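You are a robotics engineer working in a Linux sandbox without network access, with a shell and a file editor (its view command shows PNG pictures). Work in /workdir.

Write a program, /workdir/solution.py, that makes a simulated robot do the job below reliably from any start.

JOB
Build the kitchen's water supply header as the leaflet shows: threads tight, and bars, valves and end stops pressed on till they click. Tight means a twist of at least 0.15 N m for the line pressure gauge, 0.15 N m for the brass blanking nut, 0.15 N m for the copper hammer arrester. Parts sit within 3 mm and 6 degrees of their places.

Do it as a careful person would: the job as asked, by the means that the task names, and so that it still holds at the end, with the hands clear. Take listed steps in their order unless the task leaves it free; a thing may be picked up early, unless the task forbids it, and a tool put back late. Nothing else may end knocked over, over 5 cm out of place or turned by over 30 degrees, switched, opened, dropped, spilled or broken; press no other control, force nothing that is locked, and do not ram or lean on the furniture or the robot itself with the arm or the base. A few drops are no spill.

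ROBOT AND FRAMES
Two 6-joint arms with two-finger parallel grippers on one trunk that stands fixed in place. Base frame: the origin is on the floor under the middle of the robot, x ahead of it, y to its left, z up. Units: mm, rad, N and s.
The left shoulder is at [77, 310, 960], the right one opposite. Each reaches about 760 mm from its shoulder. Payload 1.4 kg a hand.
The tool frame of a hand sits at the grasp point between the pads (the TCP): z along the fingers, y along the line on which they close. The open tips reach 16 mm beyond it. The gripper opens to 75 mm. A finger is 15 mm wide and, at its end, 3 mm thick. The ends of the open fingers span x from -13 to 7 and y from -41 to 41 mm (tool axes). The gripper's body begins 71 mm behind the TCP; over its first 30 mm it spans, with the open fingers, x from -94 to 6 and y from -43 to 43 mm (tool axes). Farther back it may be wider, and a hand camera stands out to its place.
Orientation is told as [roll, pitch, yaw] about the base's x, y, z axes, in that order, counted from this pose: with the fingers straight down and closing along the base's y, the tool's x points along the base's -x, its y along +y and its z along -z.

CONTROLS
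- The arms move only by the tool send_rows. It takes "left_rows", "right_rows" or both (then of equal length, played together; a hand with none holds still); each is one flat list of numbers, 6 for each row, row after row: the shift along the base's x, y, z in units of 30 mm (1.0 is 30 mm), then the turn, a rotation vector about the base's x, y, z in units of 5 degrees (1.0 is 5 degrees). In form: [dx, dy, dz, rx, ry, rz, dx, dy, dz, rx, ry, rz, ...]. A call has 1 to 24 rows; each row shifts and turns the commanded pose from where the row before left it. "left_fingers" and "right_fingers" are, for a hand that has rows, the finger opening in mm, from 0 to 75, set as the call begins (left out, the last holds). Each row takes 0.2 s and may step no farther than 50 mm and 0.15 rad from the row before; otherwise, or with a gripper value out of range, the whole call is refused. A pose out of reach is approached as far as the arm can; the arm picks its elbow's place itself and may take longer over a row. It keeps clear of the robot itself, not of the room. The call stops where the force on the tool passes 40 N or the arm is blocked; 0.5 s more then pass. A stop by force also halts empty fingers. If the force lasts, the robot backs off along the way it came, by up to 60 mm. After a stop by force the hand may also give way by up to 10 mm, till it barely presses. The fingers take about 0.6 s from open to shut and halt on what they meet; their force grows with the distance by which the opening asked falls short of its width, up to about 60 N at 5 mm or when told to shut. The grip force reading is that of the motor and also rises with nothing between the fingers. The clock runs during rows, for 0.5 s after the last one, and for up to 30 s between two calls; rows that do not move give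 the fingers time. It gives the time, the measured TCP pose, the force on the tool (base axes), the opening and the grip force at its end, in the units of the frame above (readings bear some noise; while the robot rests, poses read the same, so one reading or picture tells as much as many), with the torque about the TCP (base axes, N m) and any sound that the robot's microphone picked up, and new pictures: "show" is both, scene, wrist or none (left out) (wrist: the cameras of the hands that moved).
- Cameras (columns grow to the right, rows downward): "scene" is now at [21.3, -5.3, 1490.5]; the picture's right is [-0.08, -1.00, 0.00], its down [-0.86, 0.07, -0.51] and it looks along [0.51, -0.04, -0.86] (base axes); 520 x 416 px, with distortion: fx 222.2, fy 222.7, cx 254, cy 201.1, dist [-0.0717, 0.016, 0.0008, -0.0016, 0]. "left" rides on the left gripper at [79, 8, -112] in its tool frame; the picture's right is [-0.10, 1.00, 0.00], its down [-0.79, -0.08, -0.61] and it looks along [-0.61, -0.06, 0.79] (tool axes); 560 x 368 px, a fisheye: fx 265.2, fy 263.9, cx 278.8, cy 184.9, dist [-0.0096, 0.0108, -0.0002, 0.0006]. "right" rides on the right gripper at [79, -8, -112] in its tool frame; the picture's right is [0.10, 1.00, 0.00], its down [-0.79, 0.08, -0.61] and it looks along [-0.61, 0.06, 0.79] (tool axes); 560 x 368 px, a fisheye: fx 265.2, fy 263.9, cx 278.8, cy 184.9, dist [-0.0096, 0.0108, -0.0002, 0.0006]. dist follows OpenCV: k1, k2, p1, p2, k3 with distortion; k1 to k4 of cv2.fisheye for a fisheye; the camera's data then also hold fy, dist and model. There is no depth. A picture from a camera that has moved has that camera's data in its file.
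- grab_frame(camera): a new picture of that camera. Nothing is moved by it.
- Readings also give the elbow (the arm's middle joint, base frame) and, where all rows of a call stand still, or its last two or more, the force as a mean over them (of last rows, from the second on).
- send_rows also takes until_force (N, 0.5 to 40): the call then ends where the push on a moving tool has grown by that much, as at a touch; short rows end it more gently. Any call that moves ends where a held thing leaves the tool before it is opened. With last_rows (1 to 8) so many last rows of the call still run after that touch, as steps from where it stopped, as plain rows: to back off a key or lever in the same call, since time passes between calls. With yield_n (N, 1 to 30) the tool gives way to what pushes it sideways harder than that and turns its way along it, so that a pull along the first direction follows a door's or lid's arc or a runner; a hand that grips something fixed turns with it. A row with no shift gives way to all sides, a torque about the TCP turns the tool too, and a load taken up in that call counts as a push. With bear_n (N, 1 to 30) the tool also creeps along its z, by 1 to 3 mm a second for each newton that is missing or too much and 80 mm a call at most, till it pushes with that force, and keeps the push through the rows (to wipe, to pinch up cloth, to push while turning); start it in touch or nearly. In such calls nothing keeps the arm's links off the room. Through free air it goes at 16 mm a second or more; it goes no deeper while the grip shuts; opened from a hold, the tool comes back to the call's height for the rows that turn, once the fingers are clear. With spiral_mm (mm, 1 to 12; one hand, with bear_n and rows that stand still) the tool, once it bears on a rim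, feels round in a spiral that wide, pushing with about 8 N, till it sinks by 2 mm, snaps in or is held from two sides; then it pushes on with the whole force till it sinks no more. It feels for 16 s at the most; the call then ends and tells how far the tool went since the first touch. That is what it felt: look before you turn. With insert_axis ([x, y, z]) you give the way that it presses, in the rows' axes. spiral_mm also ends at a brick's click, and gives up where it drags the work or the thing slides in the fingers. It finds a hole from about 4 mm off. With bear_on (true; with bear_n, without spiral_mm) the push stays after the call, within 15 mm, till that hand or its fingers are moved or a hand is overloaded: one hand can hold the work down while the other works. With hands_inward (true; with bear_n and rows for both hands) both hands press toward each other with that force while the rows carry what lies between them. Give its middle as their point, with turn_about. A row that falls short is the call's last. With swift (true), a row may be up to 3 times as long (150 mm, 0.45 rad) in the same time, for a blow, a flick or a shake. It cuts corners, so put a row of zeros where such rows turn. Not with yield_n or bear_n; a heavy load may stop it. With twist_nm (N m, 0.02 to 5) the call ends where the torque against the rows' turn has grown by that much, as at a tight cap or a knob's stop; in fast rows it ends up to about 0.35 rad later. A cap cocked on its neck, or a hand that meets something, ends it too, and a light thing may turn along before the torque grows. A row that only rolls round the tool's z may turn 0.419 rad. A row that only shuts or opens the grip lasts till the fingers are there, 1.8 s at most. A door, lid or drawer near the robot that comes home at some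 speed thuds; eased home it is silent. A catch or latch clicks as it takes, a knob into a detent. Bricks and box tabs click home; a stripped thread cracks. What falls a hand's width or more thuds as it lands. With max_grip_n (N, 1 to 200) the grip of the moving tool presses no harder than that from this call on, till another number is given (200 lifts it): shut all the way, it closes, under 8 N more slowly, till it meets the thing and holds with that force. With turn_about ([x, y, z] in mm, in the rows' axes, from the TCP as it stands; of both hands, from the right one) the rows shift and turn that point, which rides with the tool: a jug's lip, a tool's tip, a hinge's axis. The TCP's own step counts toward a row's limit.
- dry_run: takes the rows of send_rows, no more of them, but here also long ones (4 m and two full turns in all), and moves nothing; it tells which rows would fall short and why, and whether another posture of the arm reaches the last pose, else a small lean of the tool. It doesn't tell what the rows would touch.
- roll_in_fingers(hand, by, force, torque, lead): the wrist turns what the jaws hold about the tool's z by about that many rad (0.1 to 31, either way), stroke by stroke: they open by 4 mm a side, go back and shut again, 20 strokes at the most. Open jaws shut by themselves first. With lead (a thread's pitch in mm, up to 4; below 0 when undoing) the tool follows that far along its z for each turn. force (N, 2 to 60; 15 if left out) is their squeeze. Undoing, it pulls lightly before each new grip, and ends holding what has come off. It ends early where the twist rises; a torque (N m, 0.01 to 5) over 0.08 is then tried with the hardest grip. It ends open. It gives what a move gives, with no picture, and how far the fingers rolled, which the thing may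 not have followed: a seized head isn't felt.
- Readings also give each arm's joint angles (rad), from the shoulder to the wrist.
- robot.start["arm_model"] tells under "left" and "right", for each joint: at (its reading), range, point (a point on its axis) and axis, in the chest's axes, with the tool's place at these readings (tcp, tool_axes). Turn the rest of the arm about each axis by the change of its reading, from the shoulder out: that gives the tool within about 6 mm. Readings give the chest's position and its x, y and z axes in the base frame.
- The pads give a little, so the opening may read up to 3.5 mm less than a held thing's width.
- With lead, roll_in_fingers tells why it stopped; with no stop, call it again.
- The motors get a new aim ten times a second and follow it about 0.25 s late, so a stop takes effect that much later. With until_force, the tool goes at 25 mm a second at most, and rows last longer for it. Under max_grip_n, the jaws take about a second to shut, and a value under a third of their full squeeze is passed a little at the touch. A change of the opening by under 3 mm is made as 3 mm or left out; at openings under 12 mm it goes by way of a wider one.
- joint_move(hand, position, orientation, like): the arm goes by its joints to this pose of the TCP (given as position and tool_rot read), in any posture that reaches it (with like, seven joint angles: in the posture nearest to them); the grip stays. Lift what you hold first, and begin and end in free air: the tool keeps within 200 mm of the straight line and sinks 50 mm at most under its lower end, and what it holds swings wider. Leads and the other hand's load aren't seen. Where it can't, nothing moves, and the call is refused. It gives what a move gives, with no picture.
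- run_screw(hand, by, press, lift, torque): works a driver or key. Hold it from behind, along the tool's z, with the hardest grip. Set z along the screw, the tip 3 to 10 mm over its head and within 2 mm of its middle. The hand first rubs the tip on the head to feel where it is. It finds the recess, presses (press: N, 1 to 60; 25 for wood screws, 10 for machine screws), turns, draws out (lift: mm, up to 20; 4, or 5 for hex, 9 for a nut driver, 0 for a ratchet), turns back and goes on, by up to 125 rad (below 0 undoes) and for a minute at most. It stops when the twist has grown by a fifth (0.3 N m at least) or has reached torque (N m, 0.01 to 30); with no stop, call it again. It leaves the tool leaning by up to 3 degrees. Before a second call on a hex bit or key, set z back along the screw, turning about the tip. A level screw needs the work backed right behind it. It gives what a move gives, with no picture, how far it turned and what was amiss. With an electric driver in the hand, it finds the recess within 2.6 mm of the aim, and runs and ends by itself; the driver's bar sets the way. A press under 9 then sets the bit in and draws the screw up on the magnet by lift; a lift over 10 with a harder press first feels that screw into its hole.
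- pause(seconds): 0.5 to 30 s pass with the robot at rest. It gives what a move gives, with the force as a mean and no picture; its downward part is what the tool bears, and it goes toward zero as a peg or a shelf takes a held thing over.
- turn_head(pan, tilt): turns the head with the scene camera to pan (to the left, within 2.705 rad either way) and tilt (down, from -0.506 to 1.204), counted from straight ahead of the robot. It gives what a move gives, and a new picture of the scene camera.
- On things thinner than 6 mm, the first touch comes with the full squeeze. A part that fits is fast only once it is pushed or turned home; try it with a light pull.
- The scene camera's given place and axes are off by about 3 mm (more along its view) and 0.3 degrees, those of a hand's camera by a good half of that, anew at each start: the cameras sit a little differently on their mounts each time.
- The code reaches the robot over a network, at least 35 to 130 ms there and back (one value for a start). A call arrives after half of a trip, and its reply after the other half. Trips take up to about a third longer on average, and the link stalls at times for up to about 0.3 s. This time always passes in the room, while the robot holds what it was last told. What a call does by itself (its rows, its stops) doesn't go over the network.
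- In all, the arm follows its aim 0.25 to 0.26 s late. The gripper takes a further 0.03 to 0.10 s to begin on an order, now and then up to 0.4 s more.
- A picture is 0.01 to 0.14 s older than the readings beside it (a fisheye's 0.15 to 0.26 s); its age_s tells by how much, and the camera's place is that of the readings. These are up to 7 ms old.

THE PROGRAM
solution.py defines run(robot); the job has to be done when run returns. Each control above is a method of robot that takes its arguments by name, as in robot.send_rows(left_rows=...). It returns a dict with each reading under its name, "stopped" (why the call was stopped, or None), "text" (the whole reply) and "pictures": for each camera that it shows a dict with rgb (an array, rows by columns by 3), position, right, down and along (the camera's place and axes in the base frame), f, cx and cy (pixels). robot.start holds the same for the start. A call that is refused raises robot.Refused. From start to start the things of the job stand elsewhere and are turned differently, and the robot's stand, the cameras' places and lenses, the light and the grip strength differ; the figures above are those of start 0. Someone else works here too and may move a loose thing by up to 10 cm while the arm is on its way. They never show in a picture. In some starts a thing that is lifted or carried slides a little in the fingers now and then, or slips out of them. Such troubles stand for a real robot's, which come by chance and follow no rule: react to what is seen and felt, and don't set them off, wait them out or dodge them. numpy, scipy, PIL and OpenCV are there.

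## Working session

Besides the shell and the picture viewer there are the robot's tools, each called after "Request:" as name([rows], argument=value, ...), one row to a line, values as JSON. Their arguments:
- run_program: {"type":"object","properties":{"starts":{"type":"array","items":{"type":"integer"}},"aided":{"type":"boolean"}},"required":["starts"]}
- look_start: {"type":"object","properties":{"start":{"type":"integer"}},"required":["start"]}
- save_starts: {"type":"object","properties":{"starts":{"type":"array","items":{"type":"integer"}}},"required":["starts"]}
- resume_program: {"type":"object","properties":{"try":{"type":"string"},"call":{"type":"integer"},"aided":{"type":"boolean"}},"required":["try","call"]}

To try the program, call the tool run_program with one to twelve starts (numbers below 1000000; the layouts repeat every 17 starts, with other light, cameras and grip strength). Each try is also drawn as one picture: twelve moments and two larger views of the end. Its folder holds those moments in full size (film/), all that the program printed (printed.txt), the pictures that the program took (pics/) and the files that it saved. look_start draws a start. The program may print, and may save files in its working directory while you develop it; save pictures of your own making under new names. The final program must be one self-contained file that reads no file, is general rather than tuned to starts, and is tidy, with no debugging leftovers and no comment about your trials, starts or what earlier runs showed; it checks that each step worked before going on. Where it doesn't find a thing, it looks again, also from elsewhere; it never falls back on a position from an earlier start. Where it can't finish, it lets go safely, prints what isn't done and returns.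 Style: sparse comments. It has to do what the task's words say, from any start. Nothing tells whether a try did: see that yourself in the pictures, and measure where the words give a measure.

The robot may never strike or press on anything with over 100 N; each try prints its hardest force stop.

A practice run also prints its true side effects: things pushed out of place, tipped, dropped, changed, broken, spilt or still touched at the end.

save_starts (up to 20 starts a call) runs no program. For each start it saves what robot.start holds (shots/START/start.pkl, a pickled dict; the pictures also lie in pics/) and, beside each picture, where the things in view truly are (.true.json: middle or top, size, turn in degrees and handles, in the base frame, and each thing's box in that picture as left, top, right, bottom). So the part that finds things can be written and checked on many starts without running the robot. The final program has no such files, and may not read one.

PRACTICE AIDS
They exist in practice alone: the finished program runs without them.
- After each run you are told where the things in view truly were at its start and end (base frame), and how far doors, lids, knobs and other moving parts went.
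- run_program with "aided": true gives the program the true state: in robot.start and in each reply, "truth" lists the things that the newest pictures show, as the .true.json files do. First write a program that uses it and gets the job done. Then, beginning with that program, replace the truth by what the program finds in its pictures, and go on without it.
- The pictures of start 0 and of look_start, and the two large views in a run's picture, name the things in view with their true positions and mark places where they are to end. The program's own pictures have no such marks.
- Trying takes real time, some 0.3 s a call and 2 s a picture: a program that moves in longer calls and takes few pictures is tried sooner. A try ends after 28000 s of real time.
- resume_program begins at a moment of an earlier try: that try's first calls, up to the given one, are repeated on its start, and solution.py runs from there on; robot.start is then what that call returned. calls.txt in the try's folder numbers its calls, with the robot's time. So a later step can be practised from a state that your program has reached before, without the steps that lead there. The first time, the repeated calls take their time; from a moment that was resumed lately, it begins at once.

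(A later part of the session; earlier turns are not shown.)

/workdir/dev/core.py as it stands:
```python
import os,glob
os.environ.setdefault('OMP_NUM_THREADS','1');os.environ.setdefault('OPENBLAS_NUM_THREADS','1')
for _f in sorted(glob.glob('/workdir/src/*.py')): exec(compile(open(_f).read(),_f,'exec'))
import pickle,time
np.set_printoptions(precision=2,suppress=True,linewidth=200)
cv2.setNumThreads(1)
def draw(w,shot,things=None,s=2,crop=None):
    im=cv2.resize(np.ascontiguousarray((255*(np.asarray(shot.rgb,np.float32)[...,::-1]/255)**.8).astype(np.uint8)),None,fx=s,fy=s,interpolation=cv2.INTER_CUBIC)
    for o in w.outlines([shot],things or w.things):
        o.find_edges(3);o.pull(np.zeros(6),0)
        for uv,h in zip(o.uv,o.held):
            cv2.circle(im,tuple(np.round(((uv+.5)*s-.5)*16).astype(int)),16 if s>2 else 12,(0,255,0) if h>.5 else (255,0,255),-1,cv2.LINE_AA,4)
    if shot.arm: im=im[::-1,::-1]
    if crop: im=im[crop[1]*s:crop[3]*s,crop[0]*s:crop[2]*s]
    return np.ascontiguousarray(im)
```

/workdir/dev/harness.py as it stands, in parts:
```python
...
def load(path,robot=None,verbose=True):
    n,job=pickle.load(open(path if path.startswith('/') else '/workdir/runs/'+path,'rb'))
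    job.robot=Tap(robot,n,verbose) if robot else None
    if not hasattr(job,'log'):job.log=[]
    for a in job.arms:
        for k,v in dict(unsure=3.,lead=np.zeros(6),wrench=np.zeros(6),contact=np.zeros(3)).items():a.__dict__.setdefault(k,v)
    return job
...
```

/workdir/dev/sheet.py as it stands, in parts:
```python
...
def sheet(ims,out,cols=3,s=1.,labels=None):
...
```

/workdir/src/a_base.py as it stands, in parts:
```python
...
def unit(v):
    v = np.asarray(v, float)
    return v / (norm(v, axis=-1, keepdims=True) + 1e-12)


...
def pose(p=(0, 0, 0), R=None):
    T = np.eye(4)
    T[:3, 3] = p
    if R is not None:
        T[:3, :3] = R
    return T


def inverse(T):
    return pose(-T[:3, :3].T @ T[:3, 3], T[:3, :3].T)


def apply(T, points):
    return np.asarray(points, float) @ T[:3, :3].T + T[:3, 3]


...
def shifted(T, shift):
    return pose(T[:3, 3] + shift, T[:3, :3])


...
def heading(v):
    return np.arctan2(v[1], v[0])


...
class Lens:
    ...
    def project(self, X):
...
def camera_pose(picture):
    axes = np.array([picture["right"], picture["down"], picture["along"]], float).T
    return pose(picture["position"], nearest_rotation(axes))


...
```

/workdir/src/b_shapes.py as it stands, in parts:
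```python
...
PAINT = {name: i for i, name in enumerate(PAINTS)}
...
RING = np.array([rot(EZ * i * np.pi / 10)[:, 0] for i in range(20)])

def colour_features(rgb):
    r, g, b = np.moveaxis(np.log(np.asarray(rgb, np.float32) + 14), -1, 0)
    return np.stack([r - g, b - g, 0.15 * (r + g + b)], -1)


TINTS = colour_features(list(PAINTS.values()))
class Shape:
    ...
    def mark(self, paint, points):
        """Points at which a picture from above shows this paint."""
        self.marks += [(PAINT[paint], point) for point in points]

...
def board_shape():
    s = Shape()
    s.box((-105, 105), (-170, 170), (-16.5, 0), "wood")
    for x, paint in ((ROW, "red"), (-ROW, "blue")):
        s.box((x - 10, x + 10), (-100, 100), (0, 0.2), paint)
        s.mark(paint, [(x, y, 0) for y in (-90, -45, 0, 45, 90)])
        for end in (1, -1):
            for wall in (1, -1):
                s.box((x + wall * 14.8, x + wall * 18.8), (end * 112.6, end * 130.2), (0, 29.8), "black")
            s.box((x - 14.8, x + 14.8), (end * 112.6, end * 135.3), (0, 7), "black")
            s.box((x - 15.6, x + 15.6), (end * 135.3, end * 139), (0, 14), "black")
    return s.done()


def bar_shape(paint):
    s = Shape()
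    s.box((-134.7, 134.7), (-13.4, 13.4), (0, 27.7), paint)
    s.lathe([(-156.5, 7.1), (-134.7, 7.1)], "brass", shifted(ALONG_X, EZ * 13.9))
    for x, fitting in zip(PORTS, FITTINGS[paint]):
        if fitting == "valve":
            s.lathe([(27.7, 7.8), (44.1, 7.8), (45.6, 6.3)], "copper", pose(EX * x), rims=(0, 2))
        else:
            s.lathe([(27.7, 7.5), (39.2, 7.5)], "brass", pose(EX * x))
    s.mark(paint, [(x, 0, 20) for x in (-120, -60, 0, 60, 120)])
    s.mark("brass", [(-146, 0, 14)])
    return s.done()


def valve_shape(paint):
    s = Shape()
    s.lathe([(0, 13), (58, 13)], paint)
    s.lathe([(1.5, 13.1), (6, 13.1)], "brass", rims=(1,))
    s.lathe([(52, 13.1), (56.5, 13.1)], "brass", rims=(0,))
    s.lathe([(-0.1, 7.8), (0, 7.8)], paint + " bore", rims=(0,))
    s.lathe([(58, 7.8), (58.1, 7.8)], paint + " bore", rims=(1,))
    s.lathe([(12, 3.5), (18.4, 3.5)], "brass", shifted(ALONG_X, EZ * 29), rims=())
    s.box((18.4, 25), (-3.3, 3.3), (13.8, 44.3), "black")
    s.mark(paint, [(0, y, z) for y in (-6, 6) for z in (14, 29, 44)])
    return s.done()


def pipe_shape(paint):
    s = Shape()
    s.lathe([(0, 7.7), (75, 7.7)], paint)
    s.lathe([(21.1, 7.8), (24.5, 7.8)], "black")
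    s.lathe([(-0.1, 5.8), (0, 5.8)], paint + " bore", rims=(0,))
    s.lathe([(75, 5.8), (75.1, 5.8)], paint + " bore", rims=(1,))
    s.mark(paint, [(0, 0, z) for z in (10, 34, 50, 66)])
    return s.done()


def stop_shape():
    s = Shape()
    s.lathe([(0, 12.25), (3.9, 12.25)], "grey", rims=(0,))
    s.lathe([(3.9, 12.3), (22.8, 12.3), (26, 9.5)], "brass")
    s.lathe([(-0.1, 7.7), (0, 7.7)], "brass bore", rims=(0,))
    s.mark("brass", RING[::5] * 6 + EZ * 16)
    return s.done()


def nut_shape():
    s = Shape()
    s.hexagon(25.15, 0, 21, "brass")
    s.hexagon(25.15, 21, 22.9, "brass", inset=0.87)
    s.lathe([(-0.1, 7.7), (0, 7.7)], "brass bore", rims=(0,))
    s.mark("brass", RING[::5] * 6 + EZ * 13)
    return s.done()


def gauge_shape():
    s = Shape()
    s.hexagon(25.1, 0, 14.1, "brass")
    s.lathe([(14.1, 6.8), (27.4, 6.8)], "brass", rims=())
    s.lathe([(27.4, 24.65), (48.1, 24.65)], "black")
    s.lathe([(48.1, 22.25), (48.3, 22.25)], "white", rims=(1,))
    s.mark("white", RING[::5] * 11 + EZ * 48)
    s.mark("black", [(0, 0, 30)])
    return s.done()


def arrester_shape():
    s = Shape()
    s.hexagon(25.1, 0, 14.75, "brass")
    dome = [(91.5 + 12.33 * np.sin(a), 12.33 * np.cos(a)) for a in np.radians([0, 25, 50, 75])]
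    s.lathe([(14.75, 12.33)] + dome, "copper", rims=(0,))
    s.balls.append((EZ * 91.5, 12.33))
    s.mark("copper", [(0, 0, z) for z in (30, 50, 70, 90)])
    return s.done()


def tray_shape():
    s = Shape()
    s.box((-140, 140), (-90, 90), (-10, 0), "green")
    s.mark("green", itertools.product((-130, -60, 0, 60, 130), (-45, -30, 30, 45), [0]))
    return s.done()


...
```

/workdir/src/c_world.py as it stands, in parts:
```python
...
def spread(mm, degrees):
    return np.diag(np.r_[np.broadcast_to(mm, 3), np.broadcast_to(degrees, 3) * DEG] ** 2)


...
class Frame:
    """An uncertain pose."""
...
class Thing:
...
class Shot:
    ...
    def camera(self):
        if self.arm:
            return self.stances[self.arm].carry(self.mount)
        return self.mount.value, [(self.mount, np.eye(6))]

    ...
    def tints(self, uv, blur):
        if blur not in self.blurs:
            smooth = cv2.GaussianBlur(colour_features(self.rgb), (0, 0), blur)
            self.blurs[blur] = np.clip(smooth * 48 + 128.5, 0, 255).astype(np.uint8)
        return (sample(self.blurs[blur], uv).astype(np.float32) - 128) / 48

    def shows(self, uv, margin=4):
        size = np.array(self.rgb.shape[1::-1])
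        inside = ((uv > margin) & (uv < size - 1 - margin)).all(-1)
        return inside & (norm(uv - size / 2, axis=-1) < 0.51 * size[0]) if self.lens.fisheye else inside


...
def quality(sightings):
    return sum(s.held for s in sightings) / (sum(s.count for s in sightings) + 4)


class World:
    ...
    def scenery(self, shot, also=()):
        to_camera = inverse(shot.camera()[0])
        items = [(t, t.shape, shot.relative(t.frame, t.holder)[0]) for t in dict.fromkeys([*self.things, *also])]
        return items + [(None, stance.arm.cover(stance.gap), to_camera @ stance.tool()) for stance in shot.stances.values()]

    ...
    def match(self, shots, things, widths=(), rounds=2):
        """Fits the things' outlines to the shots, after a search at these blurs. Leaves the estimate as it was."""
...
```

Request:
run_program(starts=[23,29,31,26,27])

```text
start 23: the program ran to its end; ended at 56 s after 45 calls; force stops 0; side effects: none; picture: runs/021_start23/film.png
truly, at the start (base frame, mm): red test pipe middle [412.0, -253.0, 787.0], turned -94.0 degrees; red test pipe middle [579.0, -264.0, 787.0], turned -94.0 degrees; blue test pipe middle [468.0, -256.0, 787.0], turned -94.0 degrees; blue test pipe middle [635.0, -268.0, 787.0], turned -94.0 degrees; blue test pipe middle [524.0, -260.0, 787.0], turned -94.0 degrees; red header bar middle [524.0, 406.0, 773.0], turned -6.0 degrees; red push-fit valve middle [357.0, -318.0, 754.0], turned 144.0 degrees; brass end stop middle [399.0, 276.0, 763.0], turned -96.0 degrees; red push-fit valve middle [575.0, -336.0, 779.0], turned -4.0 degrees; brass end stop middle [566.0, 259.0, 763.0], turned -96.0 degrees; blue header bar middle [531.0, -436.0, 771.0], turned 19.0 degrees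; blue push-fit valve middle [463.0, -328.0, 779.0], turned -4.0 degrees; brass end stop middle [455.0, 270.0, 763.0], turned -96.0 degrees; blue push-fit valve middle [630.0, -339.0, 779.0], turned -4.0 degrees; brass end stop middle [622.0, 253.0, 763.0], turned -96.0 degrees; blue push-fit valve middle [519.0, -332.0, 779.0], turned -4.0 degrees
truly, at the end (base frame, mm): red test pipe middle [412.0, -253.0, 787.0], turned -94.0 degrees; red test pipe middle [579.0, -264.0, 787.0], turned -94.0 degrees; blue test pipe middle [468.0, -256.0, 787.0], turned -94.0 degrees; blue test pipe middle [635.0, -268.0, 787.0], turned -94.0 degrees; blue test pipe middle [524.0, -260.0, 787.0], turned -94.0 degrees; red header bar middle [524.0, 406.0, 773.0], turned -6.0 degrees; red push-fit valve middle [357.0, -318.0, 754.0], turned 144.0 degrees; brass end stop middle [399.0, 276.0, 763.0], turned -96.0 degrees; red push-fit valve middle [575.0, -336.0, 779.0], turned -4.0 degrees; brass end stop middle [566.0, 259.0, 763.0], turned -96.0 degrees; blue header bar middle [531.0, -436.0, 771.0], turned 19.0 degrees; blue push-fit valve middle [463.0, -328.0, 779.0], turned -4.0 degrees; brass end stop middle [455.0, 270.0, 763.0], turned -96.0 degrees; blue push-fit valve middle [630.0, -339.0, 779.0], turned -4.0 degrees; brass end stop middle [622.0, 253.0, 763.0], turned -96.0 degrees; blue push-fit valve middle [519.0, -332.0, 779.0], turned -4.0 degrees
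board [591.4  -2.5 757. ] 0.7
== checkpoint cal at call 45 t=55.8

start 29: the program ran to its end; ended at 56 s after 45 calls; force stops 0; side effects: none; picture: runs/021_start29/film.png
truly, at the start (base frame, mm): red test pipe middle [401.0, -225.0, 787.0], turned -87.0 degrees; red test pipe middle [569.0, -217.0, 787.0], turned -87.0 degrees; blue test pipe middle [457.0, -222.0, 787.0], turned -87.0 degrees; blue test pipe middle [624.0, -214.0, 787.0], turned -87.0 degrees; blue test pipe middle [513.0, -219.0, 787.0], turned -87.0 degrees; red header bar middle [514.0, 393.0, 773.0], turned 1.0 degrees; red push-fit valve middle [367.0, -293.0, 754.0], turned 177.0 degrees; brass end stop middle [407.0, 249.0, 763.0], turned -89.0 degrees; red push-fit valve middle [572.0, -288.0, 779.0], turned 3.0 degrees; brass end stop middle [575.0, 253.0, 763.0], turned -89.0 degrees; blue header bar middle [519.0, -357.0, 773.0], turned 3.0 degrees; blue push-fit valve middle [460.0, -294.0, 779.0], turned 3.0 degrees; brass end stop middle [463.0, 250.0, 763.0], turned -89.0 degrees; blue push-fit valve middle [647.0, -278.0, 763.0], turned -1.0 degrees; brass end stop middle [631.0, 254.0, 763.0], turned -89.0 degrees; blue push-fit valve middle [516.0, -291.0, 779.0], turned 3.0 degrees
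truly, at the end (base frame, mm): red test pipe middle [401.0, -225.0, 787.0], turned -87.0 degrees; red test pipe middle [569.0, -217.0, 787.0], turned -87.0 degrees; blue test pipe middle [457.0, -222.0, 787.0], turned -87.0 degrees; blue test pipe middle [624.0, -214.0, 787.0], turned -87.0 degrees; blue test pipe middle [513.0, -219.0, 787.0], turned -87.0 degrees; red header bar middle [514.0, 393.0, 773.0], turned 1.0 degrees; red push-fit valve middle [367.0, -293.0, 754.0], turned 177.0 degrees; brass end stop middle [407.0, 249.0, 763.0], turned -89.0 degrees; red push-fit valve middle [572.0, -288.0, 779.0], turned 3.0 degrees; brass end stop middle [575.0, 253.0, 763.0], turned -89.0 degrees; blue header bar middle [519.0, -357.0, 773.0], turned 3.0 degrees; blue push-fit valve middle [460.0, -294.0, 779.0], turned 3.0 degrees; brass end stop middle [463.0, 250.0, 763.0], turned -89.0 degrees; blue push-fit valve middle [647.0, -278.0, 763.0], turned -1.0 degrees; brass end stop middle [631.0, 254.0, 763.0], turned -89.0 degrees; blue push-fit valve middle [516.0, -291.0, 779.0], turned 3.0 degrees
board [589.3   2.7 757.5] 0.7
== checkpoint cal at call 45 t=55.6

start 31: the program ran to its end; ended at 56 s after 45 calls; force stops 0; side effects: none; picture: runs/021_start31/film.png
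truly, at the start (base frame, mm): red test pipe middle [412.0, -184.0, 787.0], turned -88.0 degrees; red test pipe middle [580.0, -179.0, 787.0], turned -88.0 degrees; blue test pipe middle [468.0, -182.0, 787.0], turned -88.0 degrees; blue test pipe middle [636.0, -177.0, 787.0], turned -88.0 degrees; blue test pipe middle [524.0, -181.0, 787.0], turned -88.0 degrees; red header bar middle [546.0, 444.0, 773.0], turned -2.0 degrees; red push-fit valve middle [369.0, -258.0, 755.0], turned -165.0 degrees; brass end stop middle [377.0, 310.0, 752.0], turned 84.0 degrees; red push-fit valve middle [582.0, -251.0, 779.0], turned 2.0 degrees; brass end stop middle [599.0, 300.0, 763.0], turned -92.0 degrees; blue header bar middle [528.0, -319.0, 773.0], turned 2.0 degrees; blue push-fit valve middle [470.0, -254.0, 779.0], turned 2.0 degrees; brass end stop middle [487.0, 304.0, 763.0], turned -92.0 degrees; blue push-fit valve middle [638.0, -249.0, 779.0], turned 2.0 degrees; brass end stop middle [655.0, 299.0, 763.0], turned -92.0 degrees; blue push-fit valve middle [526.0, -253.0, 779.0], turned 2.0 degrees
truly, at the end (base frame, mm): red test pipe middle [412.0, -184.0, 787.0], turned -88.0 degrees; red test pipe middle [580.0, -179.0, 787.0], turned -88.0 degrees; blue test pipe middle [468.0, -182.0, 787.0], turned -88.0 degrees; blue test pipe middle [636.0, -177.0, 787.0], turned -88.0 degrees; blue test pipe middle [524.0, -181.0, 787.0], turned -88.0 degrees; red header bar middle [546.0, 444.0, 773.0], turned -2.0 degrees; red push-fit valve middle [369.0, -258.0, 755.0], turned -165.0 degrees; brass end stop middle [377.0, 310.0, 752.0], turned 84.0 degrees; red push-fit valve middle [582.0, -251.0, 779.0], turned 2.0 degrees; brass end stop middle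 [599.0, 300.0, 763.0], turned -92.0 degrees; blue header bar middle [528.0, -319.0, 773.0], turned 2.0 degrees; blue push-fit valve middle [470.0, -254.0, 779.0], turned 2.0 degrees; brass end stop middle [487.0, 304.0, 763.0], turned -92.0 degrees; blue push-fit valve middle [638.0, -249.0, 779.0], turned 2.0 degrees; brass end stop middle [655.0, 299.0, 763.0], turned -92.0 degrees; blue push-fit valve middle [526.0, -253.0, 779.0], turned 2.0 degrees
board [593.8  51.  757.6] 0.7
== checkpoint cal at call 45 t=55.9

start 26: the program ran to its end; ended at 56 s after 45 calls; force stops 0; side effects: none; picture: runs/021_start26/film.png
truly, at the start (base frame, mm): red test pipe middle [410.0, -193.0, 787.0], turned -95.0 degrees; red test pipe middle [577.0, -208.0, 787.0], turned -95.0 degrees; blue test pipe middle [466.0, -198.0, 787.0], turned -95.0 degrees; blue test pipe middle [633.0, -213.0, 787.0], turned -95.0 degrees; blue test pipe middle [521.0, -203.0, 787.0], turned -95.0 degrees; red header bar middle [522.0, 412.0, 773.0], turned -2.0 degrees; red push-fit valve middle [403.0, -264.0, 779.0], turned -5.0 degrees; brass end stop middle [407.0, 274.0, 763.0], turned -92.0 degrees; red push-fit valve middle [570.0, -280.0, 779.0], turned -5.0 degrees; brass end stop middle [575.0, 269.0, 763.0], turned -92.0 degrees; blue header bar middle [508.0, -340.0, 773.0], turned -5.0 degrees; blue push-fit valve middle [459.0, -270.0, 779.0], turned -5.0 degrees; brass end stop middle [463.0, 272.0, 763.0], turned -92.0 degrees; blue push-fit valve middle [626.0, -285.0, 779.0], turned -5.0 degrees; brass end stop middle [687.0, 263.0, 752.0], turned 94.0 degrees; blue push-fit valve middle [515.0, -275.0, 779.0], turned -5.0 degrees
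truly, at the end (base frame, mm): red test pipe middle [410.0, -193.0, 787.0], turned -95.0 degrees; red test pipe middle [577.0, -208.0, 787.0], turned -95.0 degrees; blue test pipe middle [466.0, -198.0, 787.0], turned -95.0 degrees; blue test pipe middle [633.0, -213.0, 787.0], turned -95.0 degrees; blue test pipe middle [521.0, -203.0, 787.0], turned -95.0 degrees; red header bar middle [522.0, 412.0, 773.0], turned -2.0 degrees; red push-fit valve middle [403.0, -264.0, 779.0], turned -5.0 degrees; brass end stop middle [407.0, 274.0, 763.0], turned -92.0 degrees; red push-fit valve middle [570.0, -280.0, 779.0], turned -5.0 degrees; brass end stop middle [575.0, 269.0, 763.0], turned -92.0 degrees; blue header bar middle [508.0, -340.0, 773.0], turned -5.0 degrees; blue push-fit valve middle [459.0, -270.0, 779.0], turned -5.0 degrees; brass end stop middle [463.0, 272.0, 763.0], turned -92.0 degrees; blue push-fit valve middle [626.0, -285.0, 779.0], turned -5.0 degrees; brass end stop middle [687.0, 263.0, 752.0], turned 94.0 degrees; blue push-fit valve middle [515.0, -275.0, 779.0], turned -5.0 degrees
board [584.3  52.6 757.6] 0.7
== checkpoint cal at call 45 t=55.5

start 27: the program ran to its end; ended at 56 s after 45 calls; force stops 0; side effects: none; picture: runs/021_start27/film.png
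truly, at the start (base frame, mm): red test pipe middle [370.0, -233.0, 787.0], turned -90.0 degrees; red test pipe middle [538.0, -233.0, 787.0], turned -90.0 degrees; blue test pipe middle [426.0, -233.0, 787.0], turned -90.0 degrees; blue test pipe middle [594.0, -233.0, 787.0], turned -90.0 degrees; blue test pipe middle [482.0, -233.0, 787.0], turned -90.0 degrees; red header bar middle [495.0, 431.0, 773.0], turned -7.0 degrees; red push-fit valve middle [370.0, -305.0, 779.0], turned 0.0 degrees; brass end stop middle [366.0, 304.0, 763.0], turned -97.0 degrees; red push-fit valve middle [538.0, -305.0, 779.0], turned 0.0 degrees; brass end stop middle [533.0, 283.0, 763.0], turned -97.0 degrees; blue header bar middle [481.0, -371.0, 773.0], turned 0.0 degrees; blue push-fit valve middle [426.0, -305.0, 779.0], turned 0.0 degrees; brass end stop middle [422.0, 297.0, 763.0], turned -97.0 degrees; blue push-fit valve middle [594.0, -305.0, 779.0], turned 0.0 degrees; brass end stop middle [589.0, 276.0, 763.0], turned -97.0 degrees; blue push-fit valve middle [482.0, -305.0, 779.0], turned 0.0 degrees
truly, at the end (base frame, mm): red test pipe middle [370.0, -233.0, 787.0], turned -90.0 degrees; red test pipe middle [538.0, -233.0, 787.0], turned -90.0 degrees; blue test pipe middle [426.0, -233.0, 787.0], turned -90.0 degrees; blue test pipe middle [594.0, -233.0, 787.0], turned -90.0 degrees; blue test pipe middle [482.0, -233.0, 787.0], turned -90.0 degrees; red header bar middle [495.0, 431.0, 773.0], turned -7.0 degrees; red push-fit valve middle [370.0, -305.0, 779.0], turned 0.0 degrees; brass end stop middle [366.0, 304.0, 763.0], turned -97.0 degrees; red push-fit valve middle [538.0, -305.0, 779.0], turned 0.0 degrees; brass end stop middle [533.0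, 283.0, 763.0], turned -97.0 degrees; blue header bar middle [481.0, -371.0, 773.0], turned 0.0 degrees; blue push-fit valve middle [426.0, -305.0, 779.0], turned 0.0 degrees; brass end stop middle [422.0, 297.0, 763.0], turned -97.0 degrees; blue push-fit valve middle [594.0, -305.0, 779.0], turned 0.0 degrees; brass end stop middle [589.0, 276.0, 763.0], turned -97.0 degrees; blue push-fit valve middle [482.0, -305.0, 779.0], turned 0.0 degrees
board [536.7  52.  757.2] 0.7
== checkpoint cal at call 45 t=55.5
```

```bash
cd /workdir; ls runs/021_start23; cat > dev/t2.py <<'E'
from harness import *
from sheet import sheet
rig=load('021_start29/ck_cal.pkl');rig2=load('021_start23/ck_cal.pkl')
def like(shot):
    f=cv2.GaussianBlur(colour_features(shot.rgb),(0,0),0.7)
    d=(((f[:,:,None]-TINTS)*[1,1,1])**2).sum(-1)
    return d.argmin(-1)
pal=np.array(list(PAINTS.values()),np.uint8)
ims=[]
for sh in (rig.shots[0],rig.shots[7],rig2.shots[17]):
    a,b=sh.rgb[...,::-1],pal[like(sh)][...,::-1]
    if sh.arm:a,b=a[::-1,::-1],b[::-1,::-1]
    else:a,b=a[:368],b[:368]
    ims+=[a,b]
sheet(ims,'/workdir/v/a.png',2,1.3)
E
cd dev; python3 t2.py
```

```text
calls.pkl
calls.txt
ck_cal.pkl
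film
film.png
pics
printed.txt
solution.py
```

View /workdir/v/a.png

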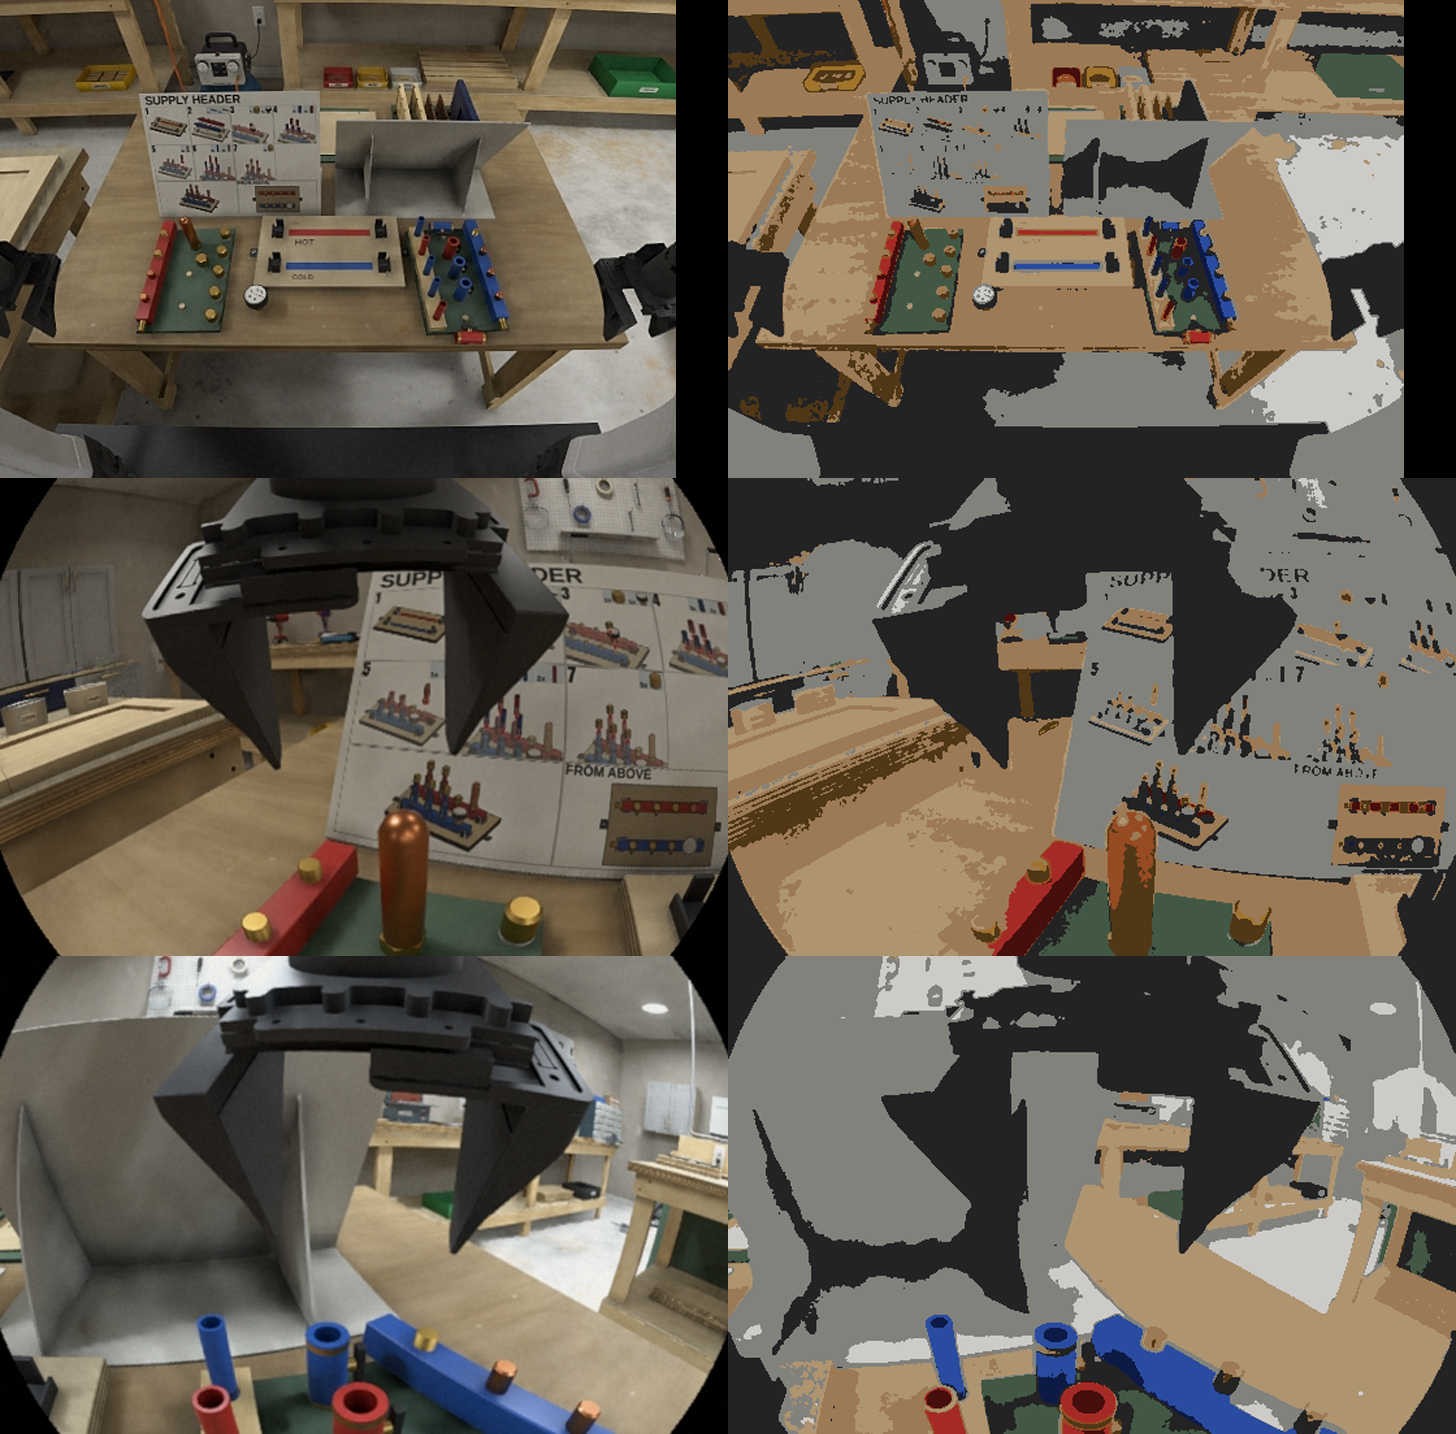

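```bash
cd /workdir; cat > src/g_find.py <<'E'
# ---------------------------------------------------------------- finding

GRID = np.stack(np.meshgrid(np.arange(250, 790, 5.0), np.arange(-680, 681, 5.0), [0], indexing="ij"), -1).reshape(-1, 3)
BENCH_HEIGHT = 740
FLATS = ("board", "tray")


def attitudes(thing):
    """The ways in which a thing may rest, with its first mark over the origin; the likeliest come first."""
    count = dict(bar=36, valve=8, nut=2, gauge=2, arrester=2).get(thing.kind, 1)
    yaws = np.arange(count) * (2 * np.pi if count > 2 else np.pi / 3) / count
    turns = [rot(EZ * yaw) for yaw in (np.arange(-12, 13, 4) * DEG if thing.kind in FLATS else yaws)]
    if thing.kind not in FLATS + ("bar",):
        rolls = (65, 180, -65) if thing.kind == "valve" else (30,)
        slope = 75 if thing.kind == "gauge" else 90
        turns += [rot(EZ * yaw) @ rot(EY * slope * DEG) @ rot(EZ * roll * DEG)
                  for roll in rolls for yaw in YAWS[:18 if thing.kind == "valve" else 36:3]]
    if thing.kind in ("nut", "stop", "gauge", "pipe"):
        turns += [rot(EZ * yaw) @ rot(EX * np.pi) for yaw in yaws]
    anchor = np.mean([p for _, p in thing.shape.marks[:1]], 0)
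    return [pose([*-(R @ anchor)[:2], -(thing.shape.corners @ R[2]).min()], R) for R in turns]


class Colours:
    """What a shot shows of each paint, outside of the things that are known."""

    def __init__(self, shot, world):
        self.shot, self.view, self.maps = shot, inverse(shot.camera()[0]), {}
        self.open = np.ones(shot.rgb.shape[:2], np.uint8)
        for _, shape, T in world.scenery(shot):
            for corners, (_, paint, *_) in zip(shape.parts, shape.solids):
                X = apply(T, (corners[:, None] + corners).reshape(-1, 3) / 2 if len(corners) == 8 else corners)
                if paint not in (PAINT["wood"], PAINT["green"]) and (X[:, 2] > 5).any():
                    cv2.fillConvexPoly(self.open, cv2.convexHull(np.round(shot.lens.project(X[X[:, 2] > 5])).astype(np.int32)), 0)
        self.open = cv2.erode(self.open, np.ones((3, 3), np.uint8))
        self.tints = cv2.GaussianBlur(colour_features(shot.rgb), (0, 0), 1.5 if shot.arm else 0.6)
        seen, rows, columns = self.pixels(GRID[::7] + EZ * BENCH_HEIGHT)
        around = self.tints[rows[seen], columns[seen]]
        around = around[norm(around - TINTS[PAINT["bench"]], axis=1) < 0.3]
        self.bench = np.median(np.vstack([around, TINTS[PAINT["bench"]]]), 0)

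    def pixels(self, points):
        X = apply(self.view, points)
        uv = self.shot.lens.project(X)
        seen = self.shot.shows(uv) & (X[..., 2] > 5)
        columns, rows = np.moveaxis(np.round(uv * seen[..., None]).astype(int), -1, 0)
        return seen & (self.open[rows, columns] > 0), rows, columns

    def likeness(self, paint, points):
        if paint not in self.maps:
            weights = np.float32([1, 1, 1 if paint in (PAINT["white"], PAINT["black"]) else 0.3])
            want, step = (TINTS[paint] - TINTS[PAINT["bench"]]) * weights, (self.tints - self.bench) * weights
            along = step @ unit(want)
            self.maps[paint] = (np.clip(2 * along / norm(want) - 0.3, 0, 1)
                                * np.clip(5 * along / (norm(step, axis=2) + 1e-6) - 3.6, 0, 1)).astype(np.float32)
        seen, rows, columns = self.pixels(points)
        return np.array([self.maps[paint][rows, columns] * seen, seen])


def colour_votes(thing, colours, floor):
    """Poses of a thing for which the shots show its paints, each with a score; the best first."""
    def score(marks, T, cells):
        like, seen = sum(c.likeness(paint, cells + apply(T, point)) for c in colours for paint, point in marks)
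        return like / (seen + 0.5 * len(marks))

    marks, votes, likely = thing.shape.marks, [], {}
    for number, T in enumerate(attitudes(thing)):
        height = round(apply(T, marks[0][1])[2] / 4)
        if height not in likely:
            first = score(marks[:1], T, floor)
            likely[height] = floor[np.argsort(-first)[:min(1500, (first > 0.1).sum())]]
        cells = likely[height]
        votes += [(s, number, shifted(T, cell)) for s, cell in zip(score(marks, T, cells), cells) if s > 0.12]
    return sorted(votes, key=lambda vote: -vote[0])


def candidates(thing, colours, floor):
    """The best poses of a thing by colour, spot by spot."""
    votes = colour_votes(thing, colours, floor)
    middles = np.reshape([apply(T, thing.shape.middle)[:2] for *_, T in votes], (-1, 2))
    left = np.ones(len(votes), bool)
    while left.any():
        top = left.argmax()
        near = left & (norm(middles - middles[top], axis=1) < max(22, 0.7 * thing.shape.reach))
        left &= ~near
        poses = {}
        for i in np.flatnonzero(near):
            if votes[i][0] > 0.7 * votes[top][0]:
                poses.setdefault(votes[i][1], votes[i][2])
        yield votes[top][0], apply(votes[top][2], thing.shape.middle), list(poses.values())
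E
python3 - <<'E'
p='/workdir/src/b_shapes.py';s=open(p).read()
s=s.replace("for x in (-120, -60, 0, 60, 120)])","for x in (0, -120, -60, 60, 120)])")
s=s.replace("[(0, y, z) for y in (-6, 6) for z in (14, 29, 44)]","[(0, y, z) for y in (0, -7, 7) for z in (29, 13, 45)]")
s=s.replace("for z in (10, 34, 50, 66)","for z in (37, 10, 52, 67)")
s=s.replace('s.mark("brass", RING[::5] * 6 + EZ * 16)','s.mark("brass", CLUSTER * 7 + EZ * 15)')
s=s.replace('s.mark("brass", RING[::5] * 6 + EZ * 13)','s.mark("brass", CLUSTER * 7 + EZ * 13)')
s=s.replace('''    s.mark("white", RING[::5] * 11 + EZ * 48)
    s.mark("black", [(0, 0, 30)])''','''    s.mark("white", CLUSTER * 13 + EZ * 48)''')
s=s.replace("for z in (30, 50, 70, 90)","for z in (52, 30, 72, 92)")
s=s.replace("itertools.product((-130, -60, 0, 60, 130), (-45, -30, 30, 45), [0])","itertools.product((-28, -130, -84, 28, 84, 130), (30, -40, -84, 84), [0])")
s=s.replace("for y in (-90, -45, 0, 45, 90)","for y in (0, -92, -45, 45, 92)")
s=s.replace("\n\n\ndef colour_features","\nCLUSTER = np.vstack([np.zeros(3), RING[::5]])\n\n\ndef colour_features")
open(p,'w').write(s)
E
cat > dev/t2.py <<'E'
from harness import *
import json
for n in range(17):
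    st=pickle.load(open(f'/workdir/shots/{n}/start.pkl','rb'))
    class R: start=st
    rig=Rig(R);w=rig.world;pic=st['pictures']['scene']
    sh=Shot(pic,w.add(Frame(camera_pose(pic)),spread(3,.3)),None,{a:a.stance for a in rig.arms})
    t0=time.time();out=[]
    for kind,shape,k in (('board',board_shape(),1),('tray',tray_shape(),2)):
        t=Thing(kind,'',shape)
        for sc,p,poses in itertools.islice(candidates(t,[Colours(sh,w)],GRID+EZ*BENCH_HEIGHT),k+1):
            t.frame=w.add(Frame(poses[0]),spread([12,12,1],[.05,.05,3]));S=w.match([sh],[t],(3,1.5))
            T=sh.camera()[0]@S[0].T if S else poses[0]
            out.append(f'{kind[0]} {sc:.2f} {T[0,3]:.0f},{T[1,3]:.0f} {heading(T[:3,0])/DEG:.0f} d{norm(T[:3,3]-poses[0][:3,3]):.0f} q{quality(S):.2f}')
    print(n,' | '.join(out),round(time.time()-t0,1))
E
cd dev; python3 t2.py
```

```text
0 b 0.62 542,1 -0 d3 q0.71 | b 0.26 534,-310 8 d16 q0.13 | t 0.39 469,348 6 d10 q0.55 | t 0.30 480,-272 -0 d28 q0.38 | t 0.28 379,338 6 d38 q0.27 0.6
1 b 0.60 535,2 0 d3 q0.70 | b 0.27 527,-311 9 d22 q0.13 | t 0.37 450,285 2 d13 q0.61 | t 0.32 474,-302 -8 d6 q0.42 | t 0.27 395,285 1 d69 q0.22 0.5
2 b 0.66 540,50 -0 d8 q0.69 | b 0.27 535,-327 10 d14 q0.14 | t 0.43 466,335 1 d5 q0.55 | t 0.30 474,-279 -5 d9 q0.37 | t 0.28 468,241 1 d21 q0.24 0.6
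3 b 0.60 546,2 -0 d6 q0.68 | b 0.27 544,-313 12 d8 q0.13 | t 0.42 477,284 4 d4 q0.57 | t 0.33 485,-278 -1 d12 q0.36 | t 0.28 403,248 5 d31 q0.15 0.5
4 b 0.66 544,-42 0 d3 q0.71 | b 0.29 552,-289 4 d29 q0.22 | t 0.45 479,260 1 d11 q0.56 | t 0.32 404,259 1 d47 q0.23 | t 0.27 516,-341 4 d31 q0.37 0.6
5 b 0.65 538,105 0 d2 q0.73 | b 0.25 497,-258 14 d23 q0.13 | t 0.42 496,406 2 d5 q0.52 | t 0.41 469,-242 5 d4 q0.55 | t 0.25 492,311 -0 d47 q0.22 0.7
6 b 0.61 591,6 -0 d3 q0.70 | b 0.30 580,-387 2 d27 q0.13 | t 0.43 519,340 -5 d8 q0.52 | t 0.37 511,-367 -5 d43 q0.37 | t 0.30 510,306 -6 d75 q0.45 0.6
7 b 0.50 590,55 0 d9 q0.66 | b 0.28 580,-314 16 d3 q0.13 | t 0.46 530,306 3 d16 q0.59 | t 0.30 520,-275 1 d14 q0.48 | t 0.29 448,303 3 d50 q0.16 0.4
8 b 0.59 592,48 0 d5 q0.69 | b 0.25 564,-251 -9 d19 q0.16 | t 0.42 527,348 0 d9 q0.55 | t 0.32 522,-251 5 d12 q0.44 | t 0.29 447,345 1 d47 q0.24 0.5
9 b 0.53 589,50 0 d3 q0.70 | b 0.26 576,-315 10 d15 q0.12 | t 0.43 515,338 -2 d8 q0.57 | t 0.32 511,-266 -4 d11 q0.43 | t 0.29 512,246 -1 d18 q0.23 0.7
10 b 0.54 540,52 0 d3 q0.66 | b 0.27 527,-328 13 d9 q0.11 | t 0.43 480,328 -7 d15 q0.51 | t 0.32 479,-295 0 d11 q0.45 | t 0.30 401,338 -7 d28 q0.17 0.7
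11 b 0.67 588,51 -0 d3 q0.73 | b 0.28 560,-254 8 d18 q0.17 | t 0.45 513,352 0 d4 q0.53 | t 0.33 506,-298 -2 d13 q0.47 | t 0.28 432,349 0 d49 q0.24 0.8
12 b 0.66 591,-3 -0 d2 q0.71 | b 0.27 574,-316 5 d25 q0.14 | t 0.43 519,318 2 d2 q0.56 | t 0.31 518,-287 4 d10 q0.40 | t 0.24 519,226 2 d49 q0.23 0.9
13 b 0.62 539,48 0 d3 q0.70 | b 0.25 501,-271 17 d6 q0.13 | t 0.40 486,335 6 d11 q0.54 | t 0.31 477,-256 1 d9 q0.39 | t 0.30 415,297 6 d27 q0.18 0.8
14 b 0.66 591,61 0 d5 q0.70 | b 0.27 554,-252 10 d23 q0.12 | t 0.45 545,383 -2 d15 q0.54 | t 0.33 528,-236 2 d12 q0.38 | t 0.32 484,380 -2 d55 q0.32 0.8
15 b 0.58 592,51 0 d4 q0.69 | b 0.27 589,-354 1 d28 q0.13 | t 0.42 545,367 -2 d7 q0.54 | t 0.33 534,-288 -3 d15 q0.46 | t 0.30 464,367 -3 d45 q0.24 0.7
16 b 0.66 537,3 0 d4 q0.71 | b 0.26 528,-383 8 d18 q0.12 | t 0.43 474,305 -0 d6 q0.55 | t 0.31 469,-332 -6 d11 q0.48 | t 0.27 396,303 0 d47 q0.25 0.8
```

```bash
cd /workdir/dev; cat > t3.py <<'E'
from harness import *
from sheet import sheet
ims=[]
for n,ks in ((29,(8,19)),(31,(8,19)),(23,(20,10))):
    rig=load(f'021_start{n}/ck_cal.pkl')
    for k in ks: ims.append(rig.shots[k].rgb[::-1,::-1,::-1][120:,60:500])
sheet(ims,'/workdir/v/a.png',2,1.8)
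E
python3 t3.py
```

```text
(no output)
```

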